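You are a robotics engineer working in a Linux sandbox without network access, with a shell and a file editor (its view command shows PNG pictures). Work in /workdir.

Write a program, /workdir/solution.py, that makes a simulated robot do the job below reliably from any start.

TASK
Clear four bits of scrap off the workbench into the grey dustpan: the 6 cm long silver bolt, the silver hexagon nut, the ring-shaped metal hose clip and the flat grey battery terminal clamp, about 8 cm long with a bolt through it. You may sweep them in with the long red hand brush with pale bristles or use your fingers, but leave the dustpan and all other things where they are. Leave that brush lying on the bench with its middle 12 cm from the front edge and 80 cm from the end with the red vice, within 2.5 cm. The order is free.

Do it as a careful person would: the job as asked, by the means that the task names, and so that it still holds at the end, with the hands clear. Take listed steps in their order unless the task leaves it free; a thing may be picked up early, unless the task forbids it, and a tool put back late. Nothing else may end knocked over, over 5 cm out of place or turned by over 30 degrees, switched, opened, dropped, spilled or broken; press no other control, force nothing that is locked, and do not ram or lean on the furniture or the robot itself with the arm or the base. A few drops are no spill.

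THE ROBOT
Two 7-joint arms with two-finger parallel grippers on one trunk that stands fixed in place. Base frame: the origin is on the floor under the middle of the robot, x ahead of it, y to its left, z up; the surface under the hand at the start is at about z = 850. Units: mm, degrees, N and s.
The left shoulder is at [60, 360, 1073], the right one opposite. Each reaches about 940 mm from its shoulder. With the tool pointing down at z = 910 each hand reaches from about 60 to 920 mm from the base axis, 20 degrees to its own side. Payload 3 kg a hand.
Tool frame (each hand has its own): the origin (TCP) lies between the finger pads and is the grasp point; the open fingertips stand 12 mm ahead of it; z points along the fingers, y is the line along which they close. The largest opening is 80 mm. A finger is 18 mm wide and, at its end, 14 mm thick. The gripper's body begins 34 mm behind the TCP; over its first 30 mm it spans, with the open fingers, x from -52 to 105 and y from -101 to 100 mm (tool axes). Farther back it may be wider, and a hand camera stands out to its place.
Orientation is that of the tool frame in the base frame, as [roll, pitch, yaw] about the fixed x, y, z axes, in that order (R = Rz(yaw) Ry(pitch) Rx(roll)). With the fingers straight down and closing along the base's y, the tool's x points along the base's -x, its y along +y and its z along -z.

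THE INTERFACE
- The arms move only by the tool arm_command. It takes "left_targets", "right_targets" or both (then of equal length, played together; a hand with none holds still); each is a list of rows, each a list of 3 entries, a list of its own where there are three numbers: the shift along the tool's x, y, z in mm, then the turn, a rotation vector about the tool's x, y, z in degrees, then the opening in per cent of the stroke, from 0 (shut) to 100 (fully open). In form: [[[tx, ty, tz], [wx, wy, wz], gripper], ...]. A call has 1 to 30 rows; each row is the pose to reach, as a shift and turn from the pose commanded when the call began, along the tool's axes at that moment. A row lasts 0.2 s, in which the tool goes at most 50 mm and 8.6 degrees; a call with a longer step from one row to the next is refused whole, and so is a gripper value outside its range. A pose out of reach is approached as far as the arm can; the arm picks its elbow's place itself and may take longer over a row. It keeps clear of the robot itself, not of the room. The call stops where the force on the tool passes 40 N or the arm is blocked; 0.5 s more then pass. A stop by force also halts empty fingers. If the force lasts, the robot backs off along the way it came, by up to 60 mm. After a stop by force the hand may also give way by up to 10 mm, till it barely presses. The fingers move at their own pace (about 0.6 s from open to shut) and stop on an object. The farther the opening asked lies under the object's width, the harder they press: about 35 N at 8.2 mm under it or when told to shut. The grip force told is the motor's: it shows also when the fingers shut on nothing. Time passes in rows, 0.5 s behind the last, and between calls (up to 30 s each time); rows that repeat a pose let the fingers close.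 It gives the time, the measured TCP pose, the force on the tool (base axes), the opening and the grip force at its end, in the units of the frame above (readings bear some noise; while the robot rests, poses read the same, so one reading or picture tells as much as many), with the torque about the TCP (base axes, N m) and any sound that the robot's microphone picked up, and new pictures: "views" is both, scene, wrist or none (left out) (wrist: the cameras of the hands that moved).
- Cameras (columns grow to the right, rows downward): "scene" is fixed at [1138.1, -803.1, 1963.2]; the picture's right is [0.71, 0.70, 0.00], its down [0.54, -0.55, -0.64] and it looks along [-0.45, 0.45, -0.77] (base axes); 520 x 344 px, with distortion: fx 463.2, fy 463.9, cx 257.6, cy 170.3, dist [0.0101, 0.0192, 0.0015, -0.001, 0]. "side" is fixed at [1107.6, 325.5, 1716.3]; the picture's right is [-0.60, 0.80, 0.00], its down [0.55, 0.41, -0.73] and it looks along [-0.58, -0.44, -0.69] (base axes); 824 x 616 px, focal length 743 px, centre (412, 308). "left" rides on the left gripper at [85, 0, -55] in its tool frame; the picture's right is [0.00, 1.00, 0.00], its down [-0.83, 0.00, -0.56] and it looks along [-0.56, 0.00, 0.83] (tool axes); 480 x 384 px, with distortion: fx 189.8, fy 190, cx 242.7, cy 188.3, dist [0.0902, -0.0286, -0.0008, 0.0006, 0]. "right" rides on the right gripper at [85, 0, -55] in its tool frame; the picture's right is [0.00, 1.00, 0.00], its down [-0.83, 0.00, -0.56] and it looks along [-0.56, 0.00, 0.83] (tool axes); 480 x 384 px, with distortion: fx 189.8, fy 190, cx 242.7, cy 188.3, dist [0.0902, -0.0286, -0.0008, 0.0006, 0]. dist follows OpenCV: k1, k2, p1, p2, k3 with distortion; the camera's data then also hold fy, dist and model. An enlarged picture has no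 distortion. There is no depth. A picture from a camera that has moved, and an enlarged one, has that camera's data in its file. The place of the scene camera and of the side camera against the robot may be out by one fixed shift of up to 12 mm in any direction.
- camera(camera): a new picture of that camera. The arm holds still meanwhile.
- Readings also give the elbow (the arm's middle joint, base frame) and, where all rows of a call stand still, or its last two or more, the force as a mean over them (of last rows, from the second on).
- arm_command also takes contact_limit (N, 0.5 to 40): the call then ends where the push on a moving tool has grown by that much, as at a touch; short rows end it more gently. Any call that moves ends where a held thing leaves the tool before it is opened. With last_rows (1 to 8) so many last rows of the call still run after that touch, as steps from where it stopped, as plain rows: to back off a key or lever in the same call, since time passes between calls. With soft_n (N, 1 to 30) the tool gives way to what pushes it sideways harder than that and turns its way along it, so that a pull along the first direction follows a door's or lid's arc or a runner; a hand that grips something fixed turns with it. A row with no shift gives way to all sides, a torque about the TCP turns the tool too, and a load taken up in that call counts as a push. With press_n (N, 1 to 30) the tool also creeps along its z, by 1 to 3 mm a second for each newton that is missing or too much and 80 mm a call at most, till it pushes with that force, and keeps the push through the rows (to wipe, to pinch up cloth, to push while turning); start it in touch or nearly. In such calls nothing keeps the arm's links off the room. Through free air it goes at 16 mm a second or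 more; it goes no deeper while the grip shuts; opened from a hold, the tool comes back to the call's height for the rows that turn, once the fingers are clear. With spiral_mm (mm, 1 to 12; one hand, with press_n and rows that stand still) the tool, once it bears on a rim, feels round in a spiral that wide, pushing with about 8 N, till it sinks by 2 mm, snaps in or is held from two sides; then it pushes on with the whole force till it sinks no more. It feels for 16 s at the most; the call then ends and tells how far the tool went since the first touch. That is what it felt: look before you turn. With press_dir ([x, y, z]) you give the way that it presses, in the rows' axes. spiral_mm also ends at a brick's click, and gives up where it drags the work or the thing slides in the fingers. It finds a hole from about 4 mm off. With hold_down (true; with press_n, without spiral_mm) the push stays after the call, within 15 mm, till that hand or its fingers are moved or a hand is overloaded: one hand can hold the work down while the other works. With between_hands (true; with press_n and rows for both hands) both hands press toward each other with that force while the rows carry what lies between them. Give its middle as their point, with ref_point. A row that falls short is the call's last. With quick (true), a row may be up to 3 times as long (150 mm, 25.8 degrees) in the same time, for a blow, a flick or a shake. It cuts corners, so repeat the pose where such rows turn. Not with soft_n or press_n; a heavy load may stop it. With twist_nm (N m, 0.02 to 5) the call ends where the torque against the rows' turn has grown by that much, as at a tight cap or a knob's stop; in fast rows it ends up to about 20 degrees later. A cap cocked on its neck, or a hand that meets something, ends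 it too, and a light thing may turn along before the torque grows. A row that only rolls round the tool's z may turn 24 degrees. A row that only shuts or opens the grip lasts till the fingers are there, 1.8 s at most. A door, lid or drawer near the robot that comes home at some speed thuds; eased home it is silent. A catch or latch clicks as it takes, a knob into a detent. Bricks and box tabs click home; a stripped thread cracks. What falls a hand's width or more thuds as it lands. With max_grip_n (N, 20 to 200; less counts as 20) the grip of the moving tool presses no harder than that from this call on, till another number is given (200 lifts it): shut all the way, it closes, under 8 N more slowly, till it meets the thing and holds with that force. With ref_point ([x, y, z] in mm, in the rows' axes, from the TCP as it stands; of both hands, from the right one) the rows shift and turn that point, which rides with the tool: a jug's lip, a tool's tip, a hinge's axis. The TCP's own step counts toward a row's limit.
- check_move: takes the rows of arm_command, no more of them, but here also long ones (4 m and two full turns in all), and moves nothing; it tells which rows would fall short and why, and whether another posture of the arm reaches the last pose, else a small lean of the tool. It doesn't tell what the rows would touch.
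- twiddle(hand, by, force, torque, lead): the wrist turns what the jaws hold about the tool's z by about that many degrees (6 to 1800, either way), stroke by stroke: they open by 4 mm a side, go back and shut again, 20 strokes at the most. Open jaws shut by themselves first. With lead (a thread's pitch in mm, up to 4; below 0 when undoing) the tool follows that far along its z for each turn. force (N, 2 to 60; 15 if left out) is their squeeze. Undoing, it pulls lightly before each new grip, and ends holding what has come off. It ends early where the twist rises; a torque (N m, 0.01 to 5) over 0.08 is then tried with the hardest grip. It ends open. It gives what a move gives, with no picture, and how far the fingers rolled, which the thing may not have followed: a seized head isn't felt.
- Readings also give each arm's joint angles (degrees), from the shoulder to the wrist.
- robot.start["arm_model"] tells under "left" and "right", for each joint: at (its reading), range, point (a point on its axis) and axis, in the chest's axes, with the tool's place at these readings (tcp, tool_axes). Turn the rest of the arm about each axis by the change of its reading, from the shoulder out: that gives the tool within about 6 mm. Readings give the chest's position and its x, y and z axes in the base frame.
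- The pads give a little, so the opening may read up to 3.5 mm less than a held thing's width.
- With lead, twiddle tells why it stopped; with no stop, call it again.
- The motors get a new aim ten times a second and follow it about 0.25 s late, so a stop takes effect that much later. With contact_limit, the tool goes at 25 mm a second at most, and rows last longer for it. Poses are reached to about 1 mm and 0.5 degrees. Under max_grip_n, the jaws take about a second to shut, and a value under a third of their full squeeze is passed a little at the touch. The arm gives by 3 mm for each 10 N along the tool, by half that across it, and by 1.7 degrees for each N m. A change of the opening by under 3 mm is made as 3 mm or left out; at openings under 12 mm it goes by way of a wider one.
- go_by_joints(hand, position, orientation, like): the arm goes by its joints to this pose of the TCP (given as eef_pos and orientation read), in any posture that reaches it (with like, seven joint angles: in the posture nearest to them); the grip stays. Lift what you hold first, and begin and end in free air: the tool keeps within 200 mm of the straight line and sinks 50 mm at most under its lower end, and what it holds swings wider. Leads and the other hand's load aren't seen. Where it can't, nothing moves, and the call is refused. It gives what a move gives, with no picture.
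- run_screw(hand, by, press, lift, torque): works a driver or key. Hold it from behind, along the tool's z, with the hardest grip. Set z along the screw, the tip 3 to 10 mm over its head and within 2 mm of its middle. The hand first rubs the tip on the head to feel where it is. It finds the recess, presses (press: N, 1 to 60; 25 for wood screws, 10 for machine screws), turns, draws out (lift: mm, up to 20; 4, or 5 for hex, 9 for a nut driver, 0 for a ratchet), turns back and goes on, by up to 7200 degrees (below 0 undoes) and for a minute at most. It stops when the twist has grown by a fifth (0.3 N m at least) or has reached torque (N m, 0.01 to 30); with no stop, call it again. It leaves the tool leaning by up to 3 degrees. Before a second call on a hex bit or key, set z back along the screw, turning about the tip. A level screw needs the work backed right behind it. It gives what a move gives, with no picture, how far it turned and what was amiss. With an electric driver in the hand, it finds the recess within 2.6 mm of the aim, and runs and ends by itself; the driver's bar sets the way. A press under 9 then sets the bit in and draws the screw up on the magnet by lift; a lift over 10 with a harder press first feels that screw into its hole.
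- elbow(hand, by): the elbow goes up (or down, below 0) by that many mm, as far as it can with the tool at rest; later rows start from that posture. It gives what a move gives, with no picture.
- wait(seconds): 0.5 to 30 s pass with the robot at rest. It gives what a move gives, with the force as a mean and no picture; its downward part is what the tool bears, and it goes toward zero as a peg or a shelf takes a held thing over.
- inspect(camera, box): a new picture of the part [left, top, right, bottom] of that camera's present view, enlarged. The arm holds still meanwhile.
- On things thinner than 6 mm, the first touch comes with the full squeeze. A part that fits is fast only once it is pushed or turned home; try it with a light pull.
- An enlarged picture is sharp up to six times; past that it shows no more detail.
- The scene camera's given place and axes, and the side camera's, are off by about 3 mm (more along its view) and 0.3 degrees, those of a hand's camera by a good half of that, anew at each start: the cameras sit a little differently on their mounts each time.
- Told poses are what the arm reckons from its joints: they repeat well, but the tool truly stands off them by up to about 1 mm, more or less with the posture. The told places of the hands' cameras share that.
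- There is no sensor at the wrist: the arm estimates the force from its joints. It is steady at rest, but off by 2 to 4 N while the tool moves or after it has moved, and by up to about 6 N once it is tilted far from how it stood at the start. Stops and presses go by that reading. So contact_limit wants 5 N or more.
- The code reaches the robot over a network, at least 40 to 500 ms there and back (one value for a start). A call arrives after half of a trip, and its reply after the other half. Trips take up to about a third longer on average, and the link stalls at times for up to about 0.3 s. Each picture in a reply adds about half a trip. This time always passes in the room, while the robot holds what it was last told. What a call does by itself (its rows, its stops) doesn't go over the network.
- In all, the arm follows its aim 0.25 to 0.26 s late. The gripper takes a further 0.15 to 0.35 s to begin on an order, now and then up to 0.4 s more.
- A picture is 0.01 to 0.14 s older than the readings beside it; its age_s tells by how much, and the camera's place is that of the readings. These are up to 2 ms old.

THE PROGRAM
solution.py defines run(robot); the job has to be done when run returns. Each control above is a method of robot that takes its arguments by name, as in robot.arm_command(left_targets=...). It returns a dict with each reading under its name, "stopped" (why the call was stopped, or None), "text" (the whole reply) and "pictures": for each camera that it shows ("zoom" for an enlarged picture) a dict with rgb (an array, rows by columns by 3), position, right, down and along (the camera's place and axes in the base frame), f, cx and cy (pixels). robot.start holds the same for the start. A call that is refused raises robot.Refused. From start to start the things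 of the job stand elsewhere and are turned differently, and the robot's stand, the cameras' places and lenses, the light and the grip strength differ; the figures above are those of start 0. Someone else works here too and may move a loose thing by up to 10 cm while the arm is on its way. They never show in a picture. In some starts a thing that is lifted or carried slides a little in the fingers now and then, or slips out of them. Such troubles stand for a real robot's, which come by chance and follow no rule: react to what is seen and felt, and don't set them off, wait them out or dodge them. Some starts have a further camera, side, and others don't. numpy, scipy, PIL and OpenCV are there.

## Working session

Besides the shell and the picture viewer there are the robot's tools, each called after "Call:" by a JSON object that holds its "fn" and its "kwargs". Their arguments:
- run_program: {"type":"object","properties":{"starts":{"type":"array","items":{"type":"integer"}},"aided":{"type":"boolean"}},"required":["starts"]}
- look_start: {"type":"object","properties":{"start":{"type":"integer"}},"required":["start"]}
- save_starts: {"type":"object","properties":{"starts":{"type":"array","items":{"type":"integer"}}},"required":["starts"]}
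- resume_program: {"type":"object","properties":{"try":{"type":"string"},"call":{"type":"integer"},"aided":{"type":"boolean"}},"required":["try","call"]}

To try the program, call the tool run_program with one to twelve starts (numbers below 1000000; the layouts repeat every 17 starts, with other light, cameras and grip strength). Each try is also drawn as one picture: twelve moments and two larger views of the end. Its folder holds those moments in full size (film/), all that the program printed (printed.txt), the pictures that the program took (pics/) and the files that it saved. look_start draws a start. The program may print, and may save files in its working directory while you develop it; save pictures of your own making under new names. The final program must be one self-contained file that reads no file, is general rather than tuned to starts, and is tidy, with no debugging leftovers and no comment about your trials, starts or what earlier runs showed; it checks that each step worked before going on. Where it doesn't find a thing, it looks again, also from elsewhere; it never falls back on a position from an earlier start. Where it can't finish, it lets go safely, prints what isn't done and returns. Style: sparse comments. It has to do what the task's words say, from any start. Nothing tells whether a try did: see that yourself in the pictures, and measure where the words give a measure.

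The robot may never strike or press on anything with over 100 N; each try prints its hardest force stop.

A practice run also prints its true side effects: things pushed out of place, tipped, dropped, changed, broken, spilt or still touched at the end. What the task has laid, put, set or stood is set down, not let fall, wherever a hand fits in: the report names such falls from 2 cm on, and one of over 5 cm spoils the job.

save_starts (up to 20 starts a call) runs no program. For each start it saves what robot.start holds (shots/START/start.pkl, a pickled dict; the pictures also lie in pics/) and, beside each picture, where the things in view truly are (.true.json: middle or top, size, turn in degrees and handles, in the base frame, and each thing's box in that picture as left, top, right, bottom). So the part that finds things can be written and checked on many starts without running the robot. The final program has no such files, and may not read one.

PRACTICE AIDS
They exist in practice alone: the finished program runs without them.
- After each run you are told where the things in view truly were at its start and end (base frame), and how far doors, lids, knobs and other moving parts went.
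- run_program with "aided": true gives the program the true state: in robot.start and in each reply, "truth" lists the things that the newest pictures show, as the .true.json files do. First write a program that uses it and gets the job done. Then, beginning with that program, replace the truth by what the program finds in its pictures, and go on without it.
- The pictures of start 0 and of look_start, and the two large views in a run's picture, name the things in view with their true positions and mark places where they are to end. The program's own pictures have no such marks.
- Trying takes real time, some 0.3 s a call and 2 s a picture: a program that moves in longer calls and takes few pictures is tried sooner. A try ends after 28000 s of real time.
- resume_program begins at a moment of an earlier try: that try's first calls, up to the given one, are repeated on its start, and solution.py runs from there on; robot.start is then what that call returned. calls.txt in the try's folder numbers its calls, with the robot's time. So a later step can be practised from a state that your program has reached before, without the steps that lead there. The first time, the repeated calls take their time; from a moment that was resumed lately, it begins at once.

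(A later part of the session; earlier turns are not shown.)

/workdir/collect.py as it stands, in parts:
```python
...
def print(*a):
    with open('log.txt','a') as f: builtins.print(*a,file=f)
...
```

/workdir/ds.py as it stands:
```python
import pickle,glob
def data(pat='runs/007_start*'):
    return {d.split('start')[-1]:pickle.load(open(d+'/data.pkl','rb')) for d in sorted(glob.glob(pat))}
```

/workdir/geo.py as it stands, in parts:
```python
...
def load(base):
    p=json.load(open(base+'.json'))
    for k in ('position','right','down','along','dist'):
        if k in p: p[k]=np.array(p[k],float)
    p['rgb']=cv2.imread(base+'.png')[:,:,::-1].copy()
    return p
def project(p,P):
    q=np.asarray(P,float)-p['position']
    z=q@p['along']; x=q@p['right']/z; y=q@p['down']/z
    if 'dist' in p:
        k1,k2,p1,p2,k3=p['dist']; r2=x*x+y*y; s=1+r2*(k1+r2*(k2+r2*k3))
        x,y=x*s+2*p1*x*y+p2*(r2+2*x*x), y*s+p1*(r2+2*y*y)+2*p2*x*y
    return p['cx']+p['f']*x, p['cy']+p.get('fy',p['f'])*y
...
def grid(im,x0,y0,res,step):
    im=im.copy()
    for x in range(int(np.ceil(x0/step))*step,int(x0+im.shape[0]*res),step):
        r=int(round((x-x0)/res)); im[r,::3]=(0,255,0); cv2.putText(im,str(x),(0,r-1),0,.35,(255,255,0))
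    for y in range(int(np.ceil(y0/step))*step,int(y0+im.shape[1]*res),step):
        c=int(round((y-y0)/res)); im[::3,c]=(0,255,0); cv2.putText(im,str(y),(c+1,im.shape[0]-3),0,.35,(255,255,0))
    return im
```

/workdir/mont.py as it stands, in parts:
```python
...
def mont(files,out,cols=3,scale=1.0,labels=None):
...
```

View /tmp/a.png

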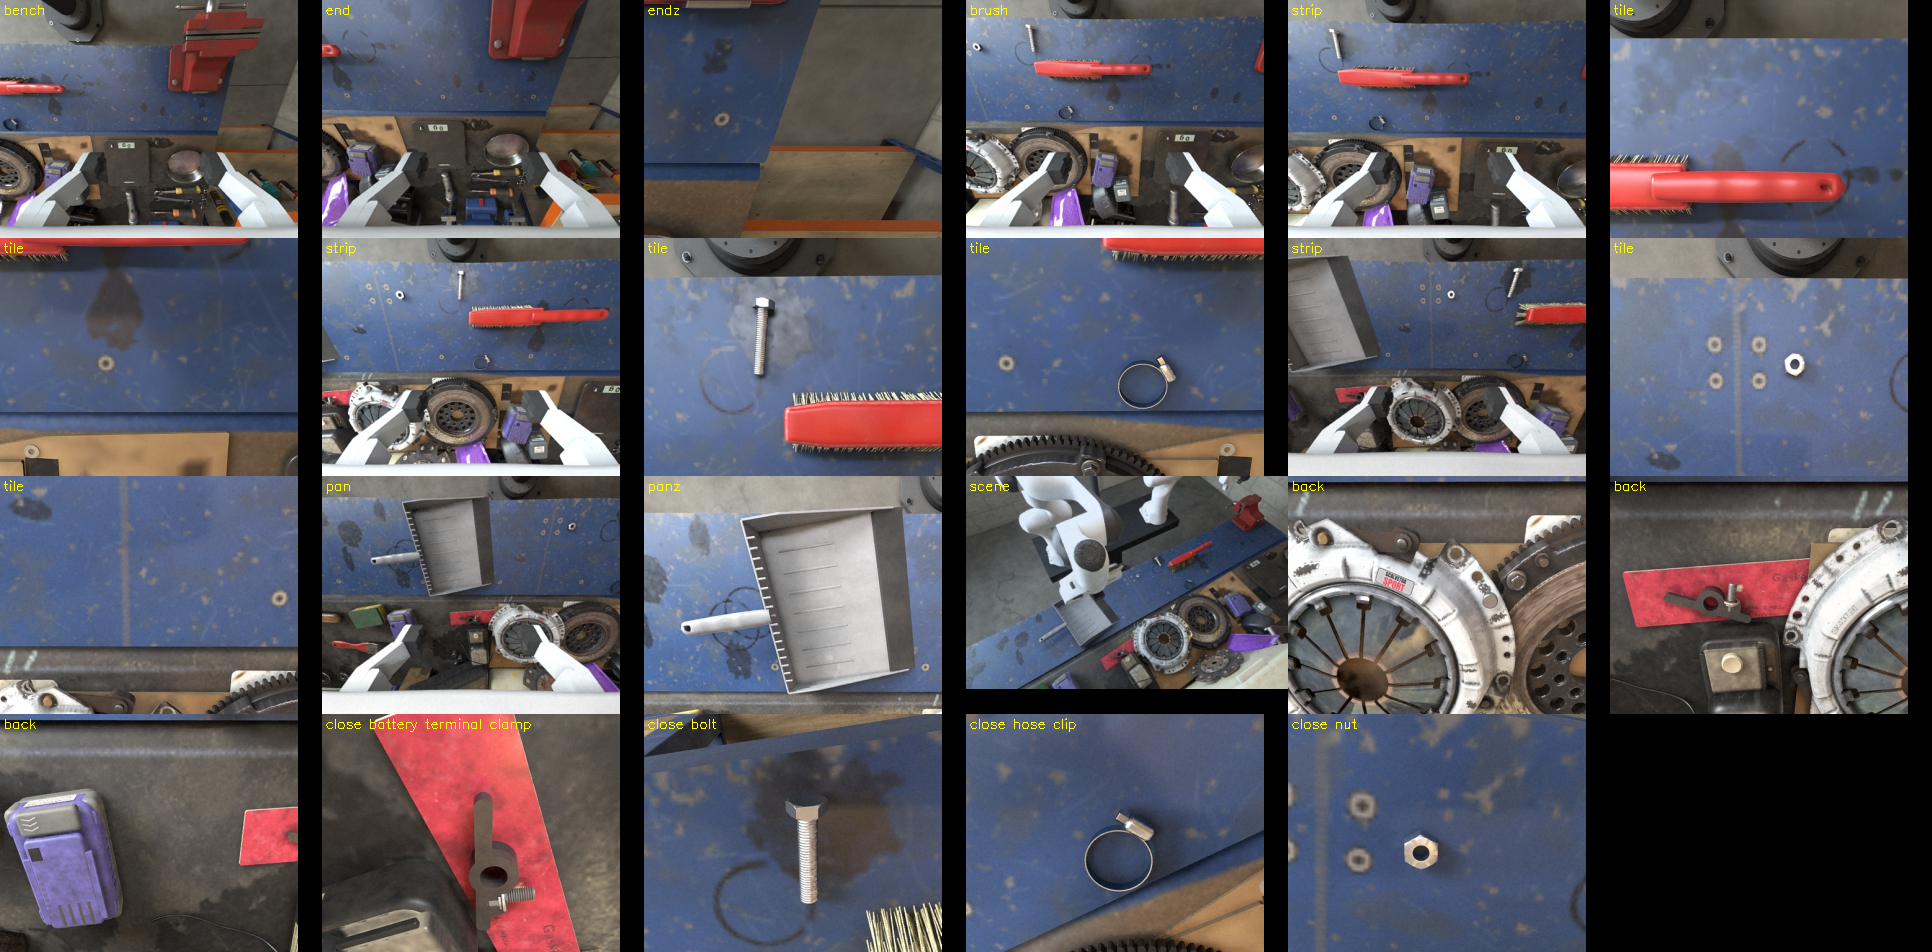

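View /tmp/b.png

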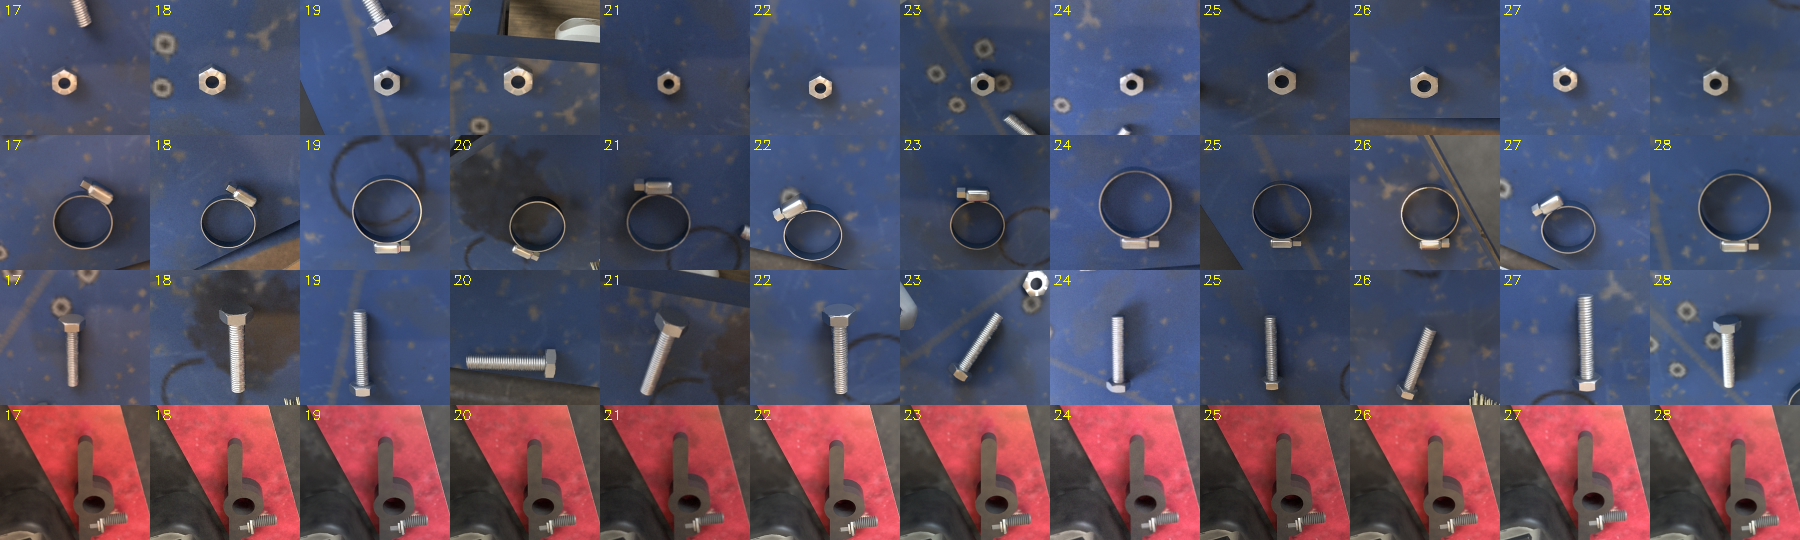

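```bash
cd /workdir; cat > avg.py <<'E'
from ds import *; from geo import *; from mont import mont
D=data(); ims=[]
for n,z,h in [('nut',858,15),('hose clip',860,32),('bolt',858.5,35),('battery terminal clamp',865.5,45)]:
  for tags in (['close '+n],['tile','back']):
    acc=[]
    for s in D:
        for p in D[s]:
            if p['tag'] not in tags or n not in p['things']: continue
            t=p['things'][n]; res=2*h/400
            Y,X=np.mgrid[-h:h:res,-h:h:res]; a=np.radians(t[3])
            W=np.dstack([t[0]+X*np.cos(a)-Y*np.sin(a),t[1]+X*np.sin(a)+Y*np.cos(a),X*0+z])
            u,v=project(p,W)
            if not(60<u[200,200]<420 and 50<v[200,200]<330): continue
            im=cv2.remap(p['rgb'],u.astype('f4'),v.astype('f4'),cv2.INTER_CUBIC).astype('f4')
            if acc:
                (dx,dy),_=cv2.phaseCorrelate(acc[0][...,0]-acc[0][...,0].mean(),im[...,0]-im[...,0].mean(),cv2.createHanningWindow((400,400),cv2.CV_32F))
                g=lambda i:cv2.GaussianBlur(i[...,0],(0,0),2)-cv2.GaussianBlur(i[...,0],(0,0),10)
                k=int(4/res); r=cv2.matchTemplate(g(im),g(acc[0])[k:-k,k:-k],cv2.TM_CCOEFF_NORMED); _,_,_,(dx,dy)=cv2.minMaxLoc(r); dx-=k; dy-=k
                sh.append((dx*res,dy*res)); im=cv2.warpAffine(im,np.float32([[1,0,-dx],[0,1,-dy]]),(400,400),borderMode=cv2.BORDER_REPLICATE)
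            else: sh=[(0,0)]
            acc.append(im)
    m=np.mean(sh,0)/res
    im=cv2.warpAffine(np.mean(acc,0),np.float32([[1,0,m[0]],[0,1,m[1]]]),(400,400)).astype('u1')
    print(n,tags,len(acc),np.std(sh,0).round(1))
    ims.append(grid(im,-h,-h,res,5 if h<40 else 10)[:,:,::-1])
mont(ims[::2]+ims[1::2],'/tmp/a.png',4,1.1,['']*8)
E
python3 avg.py
```

```text
nut ['close nut'] 12 [1.1 1.6]
nut ['tile', 'back'] 11 [1.4 1.7]
hose clip ['close hose clip'] 12 [1.4 1.6]
hose clip ['tile', 'back'] 12 [1.5 1.2]
bolt ['close bolt'] 12 [2.3 1.5]
bolt ['tile', 'back'] 10 [1.2 1.8]
battery terminal clamp ['close battery terminal clamp'] 12 [1.7 1.1]
battery terminal clamp ['tile', 'back'] 12 [1.4 1.6]
```

View /tmp/a.png

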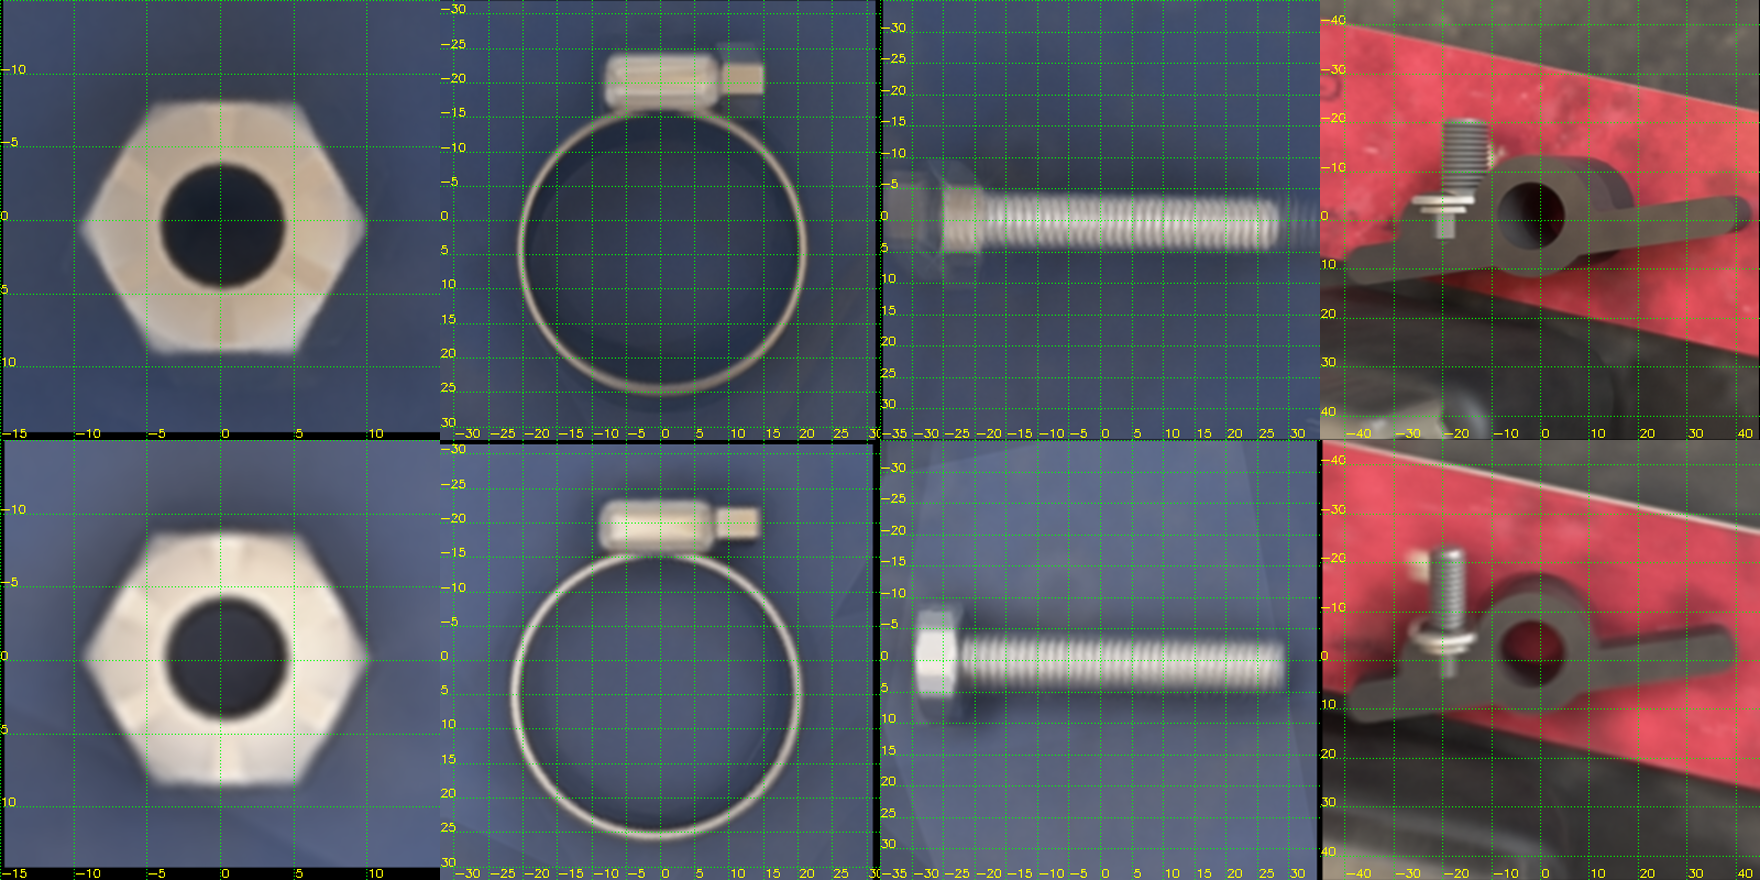

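```bash
cd /workdir; cat > vision.py <<'E'
from dataclasses import dataclass, field

import cv2
import numpy as np
from scipy import fft, ndimage, optimize

BENCH = 850.0


def wrap(angle):
    return (angle + 180) % 360 - 180


def turn(angle):
    c, s = np.cos(np.radians(angle)), np.sin(np.radians(angle))
    return np.array([[c, -s], [s, c]])


def line(*corners, z, step=1.0, across=False):
    """Edge points [x, y, z, direction of the normal] along a chain of corners."""
    points = []
    for a, b in zip(np.array(corners[:-1], float), np.array(corners[1:], float)):
        n = max(1, round(np.linalg.norm(b - a) / step))
        normal = np.degrees(np.arctan2(*(b - a)[::-1])) + (0 if across else 90)
        points += [[*(a + (b - a) * (k + 0.5) / n), z, normal] for k in range(n)]
    return np.array(points)


def arc(centre, radius, z, first=0, last=360, step=1.0):
    a = np.arange(first, last, np.degrees(step / radius))
    return np.c_[centre[0] + radius * np.cos(np.radians(a)), centre[1] + radius * np.sin(np.radians(a)),
                 np.full(len(a), z), a]


def both_sides(edges):
    return np.vstack([edges, edges * [1, -1, 1, -1]])


@dataclass(eq=False)
class Shape:
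    name: str
    parts: list
    sweep: tuple = (360, 5)
    res: float = 0.5


HEXAGON = [turn(a) @ [9.7, 0] for a in range(0, 361, 60)]
NUT = Shape('nut', [line(*HEXAGON, z=8), arc((0, 0), 4.25, 8, step=0.7)], sweep=(60, 10))
CLIP = Shape('hose clip', [arc((0, 0), 20.5, 10),
                           line((-8, -21), (-8, -28), (8, -28), (8.5, -26.5), (14.5, -26.5), (14.5, -22), (8.5, -22), z=10)], sweep=(360, 6))
BOLT = Shape('bolt', [both_sides(line((-21, 4.6), (28, 4.6), z=8)),
                      both_sides(line((-20, 1), (27, 1), z=8, across=True)),
                      np.vstack([line((-29, -5), (-29, 5), z=16), line((-22.5, -5), (-22.5, 5), z=16), line((28.5, -4), (28.5, 4), z=8)])])
CLAMP = Shape('clamp', [arc((-1.5, -1), 6.8, 12.5),
                        np.vstack([arc((-1.5, -1), 12.3, 12.5, -140, -5), arc((-1.5, -1), 12.3, 12.5, 45, 115)]),
                        np.vstack([line((11, -2.6), (35, -6.4), z=12.5), arc((35.5, -2), 4.4, 12.5, -98, 82), line((9, 6.6), (36, 2.4), z=12.5)]),
                        np.vstack([line((-8, 9.2), (-34, 13), z=12.5), arc((-34.5, 8.6), 4.4, 12.5, 82, 262)])], sweep=(360, 4))
PAN = Shape('dustpan', [line((171, -119), (171, 119), z=1, step=4), line((125, -112), (125, 112), z=1, step=4),
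                        np.vstack([both_sides(line((-42, 0), (-42, 120), (10, 121), z=48, step=4)),
                                   both_sides(line((35, 121), (65, 121), z=36, step=4)), both_sides(line((125, 121), (170, 121), z=1, step=4))]),
                        np.vstack([both_sides(line((-50, 12.5), (-160, 12.5), z=48, step=4)), arc((-159, 0), 12, 48, 90, 270, step=4)])], sweep=(360, 3), res=2.0)
BRUSH = Shape('brush', [both_sides(line((142, 0), (142, 12), (95, 17.5), (-18, 17.5), (-18, 11), z=58, step=3)),
                        both_sides(line((-22, 10.5), (-134, 11.5), (-142, 4), (-142, 0), z=68, step=3))], sweep=(360, 2), res=2.0)


def project(pic, points):
    q = points - pic['position']
    depth = np.maximum(q @ pic['along'], 1)
    x, y = np.clip(q @ pic['right'] / depth, -1.6, 1.6), np.clip(q @ pic['down'] / depth, -1.6, 1.6)
    k1, k2, p1, p2, k3 = pic.get('dist', np.zeros(5))
    r2 = x * x + y * y
    k = 1 + r2 * (k1 + r2 * (k2 + r2 * k3))
    x, y = x * k + 2 * p1 * x * y + p2 * (r2 + 2 * x * x), y * k + p1 * (r2 + 2 * y * y) + 2 * p2 * x * y
    return pic['cx'] + pic['f'] * x, pic['cy'] + pic.get('fy', pic['f']) * y


def top_view(pic, corner, size, z, res):
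    """The picture as seen from above on the plane at z (rows along x), and where it has data."""
    x, y = np.meshgrid(*[c + res * np.arange(n) for c, n in zip(corner, size)], indexing='ij')
    u, v = project(pic, np.dstack([x, y, np.full(x.shape, float(z))]))
    rows, columns = pic['rgb'].shape[:2]
    view = cv2.remap(pic['rgb'], u.astype('f4'), v.astype('f4'), cv2.INTER_CUBIC, borderMode=cv2.BORDER_REPLICATE)
    return view.astype('f4'), (u > 2) & (v > 2) & (u < columns - 3) & (v < rows - 3)


def blur(image, sigma):
    if np.iscomplexobj(image):
        return blur(image.real, sigma) + 1j * blur(image.imag, sigma)
    return cv2.GaussianBlur(np.ascontiguousarray(image), (0, 0), sigma)

PAR = dict(hp=2.0, pre=0.6, k=12, floor=1.0, post=1.0)

def edge_field(view, seen, red=False):
    """Crisp edges as complex numbers: twice the normal's angle, and a strength that levels off at 1."""
    if red:
        view = 255 * np.clip((view[..., :1] - view[..., 1:].max(-1, keepdims=True)) / (view[..., :1] + 20) - 0.15, 0, 0.3)
        detail = view[..., 0]
    else:
        detail = blur(view, PAR['pre']) - blur(view, PAR['hp'])
    gx, gy = (np.atleast_3d(cv2.Sobel(detail, cv2.CV_32F, *d)) / 8 for d in ((0, 1), (1, 0)))
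    edges = blur(((gx + 1j * gy) ** 2).mean(-1), 0.7)
    floor = 30 if red else PAR['k'] * np.median(np.abs(edges[seen])) + PAR['floor']
    return blur(edges / (np.abs(edges) + floor) * seen, PAR['post']).astype('c8')


def match(pic, shape, centre, half, base=BENCH, count=3):
    """The best fits of the shape in a rectangle on the bench: (score, x, y, yaw)."""
    res = shape.res
    edges = np.vstack(shape.parts)
    part = np.repeat(np.arange(len(shape.parts)), [len(p) for p in shape.parts])
    weight = 1 / np.sqrt(np.bincount(part))[part]
    weight /= weight.sum()
    rim = np.abs(edges[:, :2]).max() + 4 * res
    size = [fft.next_fast_len(int(2 * (h + rim) / res)) for h in half]
    corner = np.array(centre[:2]) - res * np.array(size) / 2
    layers = []
    for z in np.unique(edges[:, 2]):
        view, seen = top_view(pic, corner, size, base + z, res)
        if not seen.any():
            return []
        layers.append((edges[:, 2] == z, edge_field(view, seen, shape.name == 'brush')))
    spectra = [fft.fft2(f) for _, f in layers]
    best, best_yaw = np.full(size, -1.0), np.zeros(size)
    for yaw in np.arange(0, *shape.sweep):
        cells = np.round(edges[:, :2] @ turn(yaw).T / res).astype(int)
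        values = weight * np.exp(2j * np.radians(edges[:, 3] + yaw))
        total = 0
        for (rows, _), spectrum in zip(layers, spectra):
            template = np.zeros(size, 'c8')
            np.add.at(template, tuple(cells[rows].T), values[rows])
            total = total + spectrum * fft.fft2(template).conj()
        score = fft.ifft2(total).real
        best_yaw[score > best] = yaw
        best = np.maximum(best, score)

    def part_scores(pose):
        cells = (edges[:, :2] @ turn(pose[2]).T + pose[:2] - corner) / res
        found = np.zeros(len(edges), complex)
        for rows, f in layers:
            found[rows] = ndimage.map_coordinates(f, cells[rows].T, order=1)
        return np.bincount(part, (found * np.exp(-2j * np.radians(edges[:, 3] + pose[2]))).real) / np.bincount(part)

    r = int(rim / res)
    inner = np.zeros(size, bool)
    inner[r:-r, r:-r] = True
    peaks = np.argwhere(inner & (best == ndimage.maximum_filter(best, 15)))
    fits = []
    for i, j in peaks[np.argsort(-best[tuple(peaks.T)])[:count]]:
        pose = np.r_[corner + res * np.array([i, j]), best_yaw[i, j]]
        simplex = pose + np.vstack([np.zeros(3), np.diag([res, res, shape.sweep[1] / 2])])
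        pose = optimize.minimize(lambda p: -part_scores(p) @ np.bincount(part, weight), pose, method='Nelder-Mead',
                                 options=dict(initial_simplex=simplex, xatol=0.1, fatol=0.002)).x
        scores = part_scores(pose)
        fits.append((np.prod(np.maximum(scores, 0.02)) ** (1 / len(scores)), *pose, scores))
    return sorted(fits, key=lambda f: -f[0])
E
cat > ev.py <<'E'
import sys,time; from ds import *; from vision import *; import vision, geo
from multiprocessing import Pool
for a in sys.argv[1:]:
    k,v=a.split('='); PAR[k]=float(v)
D=data()
S={'nut':NUT,'hose clip':CLIP,'bolt':BOLT,'battery terminal clamp':CLAMP}
def one(s):
    out=[]
    for p in D[s]:
        if p['tag'] not in ('tile','back') and not p['tag'].startswith('close'): continue
        c=geo.onz(p,240,192,858); close=p['tag'].startswith('close')
        half=(45,45) if close else (95,115)
        for n,sh in S.items():
            t=p['things'][n]; xy=t[:2]+(turn(t[3])@[0,4] if n=='hose clip' else 0)
            fits=match(p,sh,c,half,base=t[2])
            u,v=project(p,np.r_[xy,858]); m=p['f']/350*{'nut':12,'hose clip':28,'bolt':30}.get(n,40)
            vis=m<u<480-m and m<v<384-m and (np.abs(xy-c[:2])<half).all()
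            tr=[f for f in fits if np.hypot(*(np.array(f[1:3])-xy))<8]
            if vis: out.append((n,'T',p['tag'][:4],s,*(tr[0] if tr else (0,0,0,0,0)), (np.array(tr[0][1:3])-xy,wrap((tr[0][3]-t[3])*360/sh.sweep[0])*sh.sweep[0]/360) if tr else None))
            out+=[(n,'F',p['tag'][:4],s,*f,None) for f in fits if np.hypot(*(np.array(f[1:3])-xy))>30]
    return out
if __name__=='__main__':
    t0=time.time(); R=sum(Pool(2).map(one,list(D)),[]); print('time',time.time()-t0)
    for n in S:
        for tag in ('tile','back','clos'):
            T=sorted([r for r in R if r[:3]==(n,'T',tag)],key=lambda r:r[4]); F=sorted([r for r in R if r[:3]==(n,'F',tag)],key=lambda r:-r[4])
            print(n[:9],tag,'true',[round(float(r[4]),2) for r in T[:3]+T[-1:]], np.round(T[0][8],2) if T else '','yawerr',max([abs(r[9][1]) for r in T if r[9]],default=0).__round__(1),'| false',[round(float(r[4]),2) for r in F[:3]],(F[0][3],np.round(F[0][5:7]),np.round(F[0][8],2)) if F else '')
E
OMP_NUM_THREADS=1 python3 ev.py
```

```text
time 199.33239841461182
nut tile true [0.8, 0.82, 0.84, 0.93] [0.68 0.94] yawerr 1.5 | false [0.59, 0.57, 0.57] ('17', array([770., 211.]), array([0.41, 0.85]))
nut back true []  yawerr 0 | false [0.59, 0.59, 0.56] ('28', array([ 767., -231.]), array([0.48, 0.72]))
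nut clos true [0.87, 0.89, 0.89, 0.92] [0.83 0.91] yawerr 1.6 | false [0.38, 0.37, 0.36] ('28', array([436., -47.]), array([0.26, 0.55]))
hose clip tile true [0.68, 0.71, 0.78, 0.82] [0.94 0.5 ] yawerr 1.7 | false [0.5, 0.49, 0.48] ('28', array([596., 238.]), array([0.43, 0.58]))
hose clip back true []  yawerr 0 | false [0.4, 0.4, 0.39] ('26', array([ 811., -521.]), array([0.4, 0.4]))
hose clip clos true [0.72, 0.74, 0.75, 0.83] [0.95 0.54] yawerr 1.6 | false [0.35, 0.33, 0.28] ('22', array([486.,  40.]), array([0.28, 0.44]))
bolt tile true [0.0, 0.2, 0.23, 0.59] 0 yawerr 2.0 | false [0.6, 0.6, 0.56] ('18', array([505., 145.]), array([0.44, 0.71, 0.7 ]))
bolt back true []  yawerr 0 | false [0.37, 0.35, 0.33] ('23', array([718.,  -7.]), array([0.35, 0.43, 0.33]))
bolt clos true [0.29, 0.33, 0.36, 0.76] [0.62 0.06 0.65] yawerr 1.8 | false [0.29, 0.24, 0.23] ('23', array([447., -10.]), array([0.14, 0.39, 0.46]))
battery t tile true []  yawerr 0 | false [0.52, 0.47, 0.45] ('20', array([376., -31.]), array([0.7 , 0.4 , 0.42, 0.63]))
battery t back true [0.0, 0.37, 0.37, 0.67] 0 yawerr 1.0 | false [0.45, 0.37, 0.36] ('22', array([ 795., -629.]), array([0.51, 0.35, 0.49, 0.48]))
battery t clos true [0.45, 0.47, 0.51, 0.57] [0.52 0.37 0.47 0.44] yawerr 1.3 | false [0.36, 0.29, 0.29] ('26', array([458.,  61.]), array([0.13, 0.31, 0.68, 0.65]))
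```

```bash
cd /workdir && ls && cat vision.py && cat ev.py
```

```text
aided1.py
avg.py
collect.py
ds.py
ev.py
explore_head.py
geo.py
mont.py
pics
runs
shots
solution.py
start0
truth.py
vision.py
from dataclasses import dataclass, field

import cv2
import numpy as np
from scipy import fft, ndimage, optimize

BENCH = 850.0


def wrap(angle):
    return (angle + 180) % 360 - 180


def turn(angle):
    c, s = np.cos(np.radians(angle)), np.sin(np.radians(angle))
    return np.array([[c, -s], [s, c]])


def line(*corners, z, step=1.0, across=False):
    """Edge points [x, y, z, direction of the normal] along a chain of corners."""
    points = []
    for a, b in zip(np.array(corners[:-1], float), np.array(corners[1:], float)):
        n = max(1, round(np.linalg.norm(b - a) / step))
        normal = np.degrees(np.arctan2(*(b - a)[::-1])) + (0 if across else 90)
        points += [[*(a + (b - a) * (k + 0.5) / n), z, normal] for k in range(n)]
    return np.array(points)


def arc(centre, radius, z, first=0, last=360, step=1.0):
    a = np.arange(first, last, np.degrees(step / radius))
    return np.c_[centre[0] + radius * np.cos(np.radians(a)), centre[1] + radius * np.sin(np.radians(a)),
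                 np.full(len(a), z), a]


def both_sides(edges):
    return np.vstack([edges, edges * [1, -1, 1, -1]])


@dataclass(eq=False)
class Shape:
    name: str
    parts: list
    sweep: tuple = (360, 5)
    res: float = 0.5


HEXAGON = [turn(a) @ [9.7, 0] for a in range(0, 361, 60)]
NUT = Shape('nut', [line(*HEXAGON, z=8), arc((0, 0), 4.25, 8, step=0.7)], sweep=(60, 10))
CLIP = Shape('hose clip', [arc((0, 0), 20.5, 10),
                           line((-8, -21), (-8, -28), (8, -28), (8.5, -26.5), (14.5, -26.5), (14.5, -22), (8.5, -22), z=10)], sweep=(360, 6))
BOLT = Shape('bolt', [both_sides(line((-21, 4.6), (28, 4.6), z=8)),
                      both_sides(line((-20, 1), (27, 1), z=8, across=True)),
                      np.vstack([line((-29, -5), (-29, 5), z=16), line((-22.5, -5), (-22.5, 5), z=16), line((28.5, -4), (28.5, 4), z=8)])])
CLAMP = Shape('clamp', [arc((-1.5, -1), 6.8, 12.5),
                        np.vstack([arc((-1.5, -1), 12.3, 12.5, -140, -5), arc((-1.5, -1), 12.3, 12.5, 45, 115)]),
                        np.vstack([line((11, -2.6), (35, -6.4), z=12.5), arc((35.5, -2), 4.4, 12.5, -98, 82), line((9, 6.6), (36, 2.4), z=12.5)]),
                        np.vstack([line((-8, 9.2), (-34, 13), z=12.5), arc((-34.5, 8.6), 4.4, 12.5, 82, 262)])], sweep=(360, 4))
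PAN = Shape('dustpan', [line((171, -119), (171, 119), z=1, step=4), line((125, -112), (125, 112), z=1, step=4),
                        np.vstack([both_sides(line((-42, 0), (-42, 120), (10, 121), z=48, step=4)),
                                   both_sides(line((35, 121), (65, 121), z=36, step=4)), both_sides(line((125, 121), (170, 121), z=1, step=4))]),
                        np.vstack([both_sides(line((-50, 12.5), (-160, 12.5), z=48, step=4)), arc((-159, 0), 12, 48, 90, 270, step=4)])], sweep=(360, 3), res=2.0)
BRUSH = Shape('brush', [both_sides(line((142, 0), (142, 12), (95, 17.5), (-18, 17.5), (-18, 11), z=58, step=3)),
                        both_sides(line((-22, 10.5), (-134, 11.5), (-142, 4), (-142, 0), z=68, step=3))], sweep=(360, 2), res=2.0)


def project(pic, points):
    q = points - pic['position']
    depth = np.maximum(q @ pic['along'], 1)
    x, y = np.clip(q @ pic['right'] / depth, -1.6, 1.6), np.clip(q @ pic['down'] / depth, -1.6, 1.6)
    k1, k2, p1, p2, k3 = pic.get('dist', np.zeros(5))
    r2 = x * x + y * y
    k = 1 + r2 * (k1 + r2 * (k2 + r2 * k3))
    x, y = x * k + 2 * p1 * x * y + p2 * (r2 + 2 * x * x), y * k + p1 * (r2 + 2 * y * y) + 2 * p2 * x * y
    return pic['cx'] + pic['f'] * x, pic['cy'] + pic.get('fy', pic['f']) * y


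def top_view(pic, corner, size, z, res):
    """The picture as seen from above on the plane at z (rows along x), and where it has data."""
    x, y = np.meshgrid(*[c + res * np.arange(n) for c, n in zip(corner, size)], indexing='ij')
    u, v = project(pic, np.dstack([x, y, np.full(x.shape, float(z))]))
    rows, columns = pic['rgb'].shape[:2]
    view = cv2.remap(pic['rgb'], u.astype('f4'), v.astype('f4'), cv2.INTER_CUBIC, borderMode=cv2.BORDER_REPLICATE)
    return view.astype('f4'), (u > 2) & (v > 2) & (u < columns - 3) & (v < rows - 3)


def blur(image, sigma):
    if np.iscomplexobj(image):
        return blur(image.real, sigma) + 1j * blur(image.imag, sigma)
    return cv2.GaussianBlur(np.ascontiguousarray(image), (0, 0), sigma)

PAR = dict(hp=2.0, pre=0.6, k=12, floor=1.0, post=1.0)

def edge_field(view, seen, red=False):
    """Crisp edges as complex numbers: twice the normal's angle, and a strength that levels off at 1."""
    if red:
        view = 255 * np.clip((view[..., :1] - view[..., 1:].max(-1, keepdims=True)) / (view[..., :1] + 20) - 0.15, 0, 0.3)
        detail = view[..., 0]
    else:
        detail = blur(view, PAR['pre']) - blur(view, PAR['hp'])
    gx, gy = (np.atleast_3d(cv2.Sobel(detail, cv2.CV_32F, *d)) / 8 for d in ((0, 1), (1, 0)))
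    edges = blur(((gx + 1j * gy) ** 2).mean(-1), 0.7)
    floor = 30 if red else PAR['k'] * np.median(np.abs(edges[seen])) + PAR['floor']
    return blur(edges / (np.abs(edges) + floor) * seen, PAR['post']).astype('c8')


def match(pic, shape, centre, half, base=BENCH, count=3):
    """The best fits of the shape in a rectangle on the bench: (score, x, y, yaw)."""
    res = shape.res
    edges = np.vstack(shape.parts)
    part = np.repeat(np.arange(len(shape.parts)), [len(p) for p in shape.parts])
    weight = 1 / np.sqrt(np.bincount(part))[part]
    weight /= weight.sum()
    rim = np.abs(edges[:, :2]).max() + 4 * res
    size = [fft.next_fast_len(int(2 * (h + rim) / res)) for h in half]
    corner = np.array(centre[:2]) - res * np.array(size) / 2
    layers = []
    for z in np.unique(edges[:, 2]):
        view, seen = top_view(pic, corner, size, base + z, res)
        if not seen.any():
            return []
        layers.append((edges[:, 2] == z, edge_field(view, seen, shape.name == 'brush')))
    spectra = [fft.fft2(f) for _, f in layers]
    best, best_yaw = np.full(size, -1.0), np.zeros(size)
    for yaw in np.arange(0, *shape.sweep):
        cells = np.round(edges[:, :2] @ turn(yaw).T / res).astype(int)
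        values = weight * np.exp(2j * np.radians(edges[:, 3] + yaw))
        total = 0
        for (rows, _), spectrum in zip(layers, spectra):
            template = np.zeros(size, 'c8')
            np.add.at(template, tuple(cells[rows].T), values[rows])
            total = total + spectrum * fft.fft2(template).conj()
        score = fft.ifft2(total).real
        best_yaw[score > best] = yaw
        best = np.maximum(best, score)

    def part_scores(pose):
        cells = (edges[:, :2] @ turn(pose[2]).T + pose[:2] - corner) / res
        found = np.zeros(len(edges), complex)
        for rows, f in layers:
            found[rows] = ndimage.map_coordinates(f, cells[rows].T, order=1)
        return np.bincount(part, (found * np.exp(-2j * np.radians(edges[:, 3] + pose[2]))).real) / np.bincount(part)

    r = int(rim / res)
    inner = np.zeros(size, bool)
    inner[r:-r, r:-r] = True
    peaks = np.argwhere(inner & (best == ndimage.maximum_filter(best, 15)))
    fits = []
    for i, j in peaks[np.argsort(-best[tuple(peaks.T)])[:count]]:
        pose = np.r_[corner + res * np.array([i, j]), best_yaw[i, j]]
        simplex = pose + np.vstack([np.zeros(3), np.diag([res, res, shape.sweep[1] / 2])])
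        pose = optimize.minimize(lambda p: -part_scores(p) @ np.bincount(part, weight), pose, method='Nelder-Mead',
                                 options=dict(initial_simplex=simplex, xatol=0.1, fatol=0.002)).x
        scores = part_scores(pose)
        fits.append((np.prod(np.maximum(scores, 0.02)) ** (1 / len(scores)), *pose, scores))
    return sorted(fits, key=lambda f: -f[0])
import sys,time; from ds import *; from vision import *; import vision, geo
from multiprocessing import Pool
for a in sys.argv[1:]:
    k,v=a.split('='); PAR[k]=float(v)
D=data()
S={'nut':NUT,'hose clip':CLIP,'bolt':BOLT,'battery terminal clamp':CLAMP}
def one(s):
    out=[]
    for p in D[s]:
        if p['tag'] not in ('tile','back') and not p['tag'].startswith('close'): continue
        c=geo.onz(p,240,192,858); close=p['tag'].startswith('close')
        half=(45,45) if close else (95,115)
        for n,sh in S.items():
            t=p['things'][n]; xy=t[:2]+(turn(t[3])@[0,4] if n=='hose clip' else 0)
            fits=match(p,sh,c,half,base=t[2])
            u,v=project(p,np.r_[xy,858]); m=p['f']/350*{'nut':12,'hose clip':28,'bolt':30}.get(n,40)
            vis=m<u<480-m and m<v<384-m and (np.abs(xy-c[:2])<half).all()
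            tr=[f for f in fits if np.hypot(*(np.array(f[1:3])-xy))<8]
            if vis: out.append((n,'T',p['tag'][:4],s,*(tr[0] if tr else (0,0,0,0,0)), (np.array(tr[0][1:3])-xy,wrap((tr[0][3]-t[3])*360/sh.sweep[0])*sh.sweep[0]/360) if tr else None))
            out+=[(n,'F',p['tag'][:4],s,*f,None) for f in fits if np.hypot(*(np.array(f[1:3])-xy))>30]
    return out
if __name__=='__main__':
    t0=time.time(); R=sum(Pool(2).map(one,list(D)),[]); print('time',time.time()-t0)
    for n in S:
        for tag in ('tile','back','clos'):
            T=sorted([r for r in R if r[:3]==(n,'T',tag)],key=lambda r:r[4]); F=sorted([r for r in R if r[:3]==(n,'F',tag)],key=lambda r:-r[4])
            print(n[:9],tag,'true',[round(float(r[4]),2) for r in T[:3]+T[-1:]], np.round(T[0][8],2) if T else '','yawerr',max([abs(r[9][1]) for r in T if r[9]],default=0).__round__(1),'| false',[round(float(r[4]),2) for r in F[:3]],(F[0][3],np.round(F[0][5:7]),np.round(F[0][8],2)) if F else '')
```

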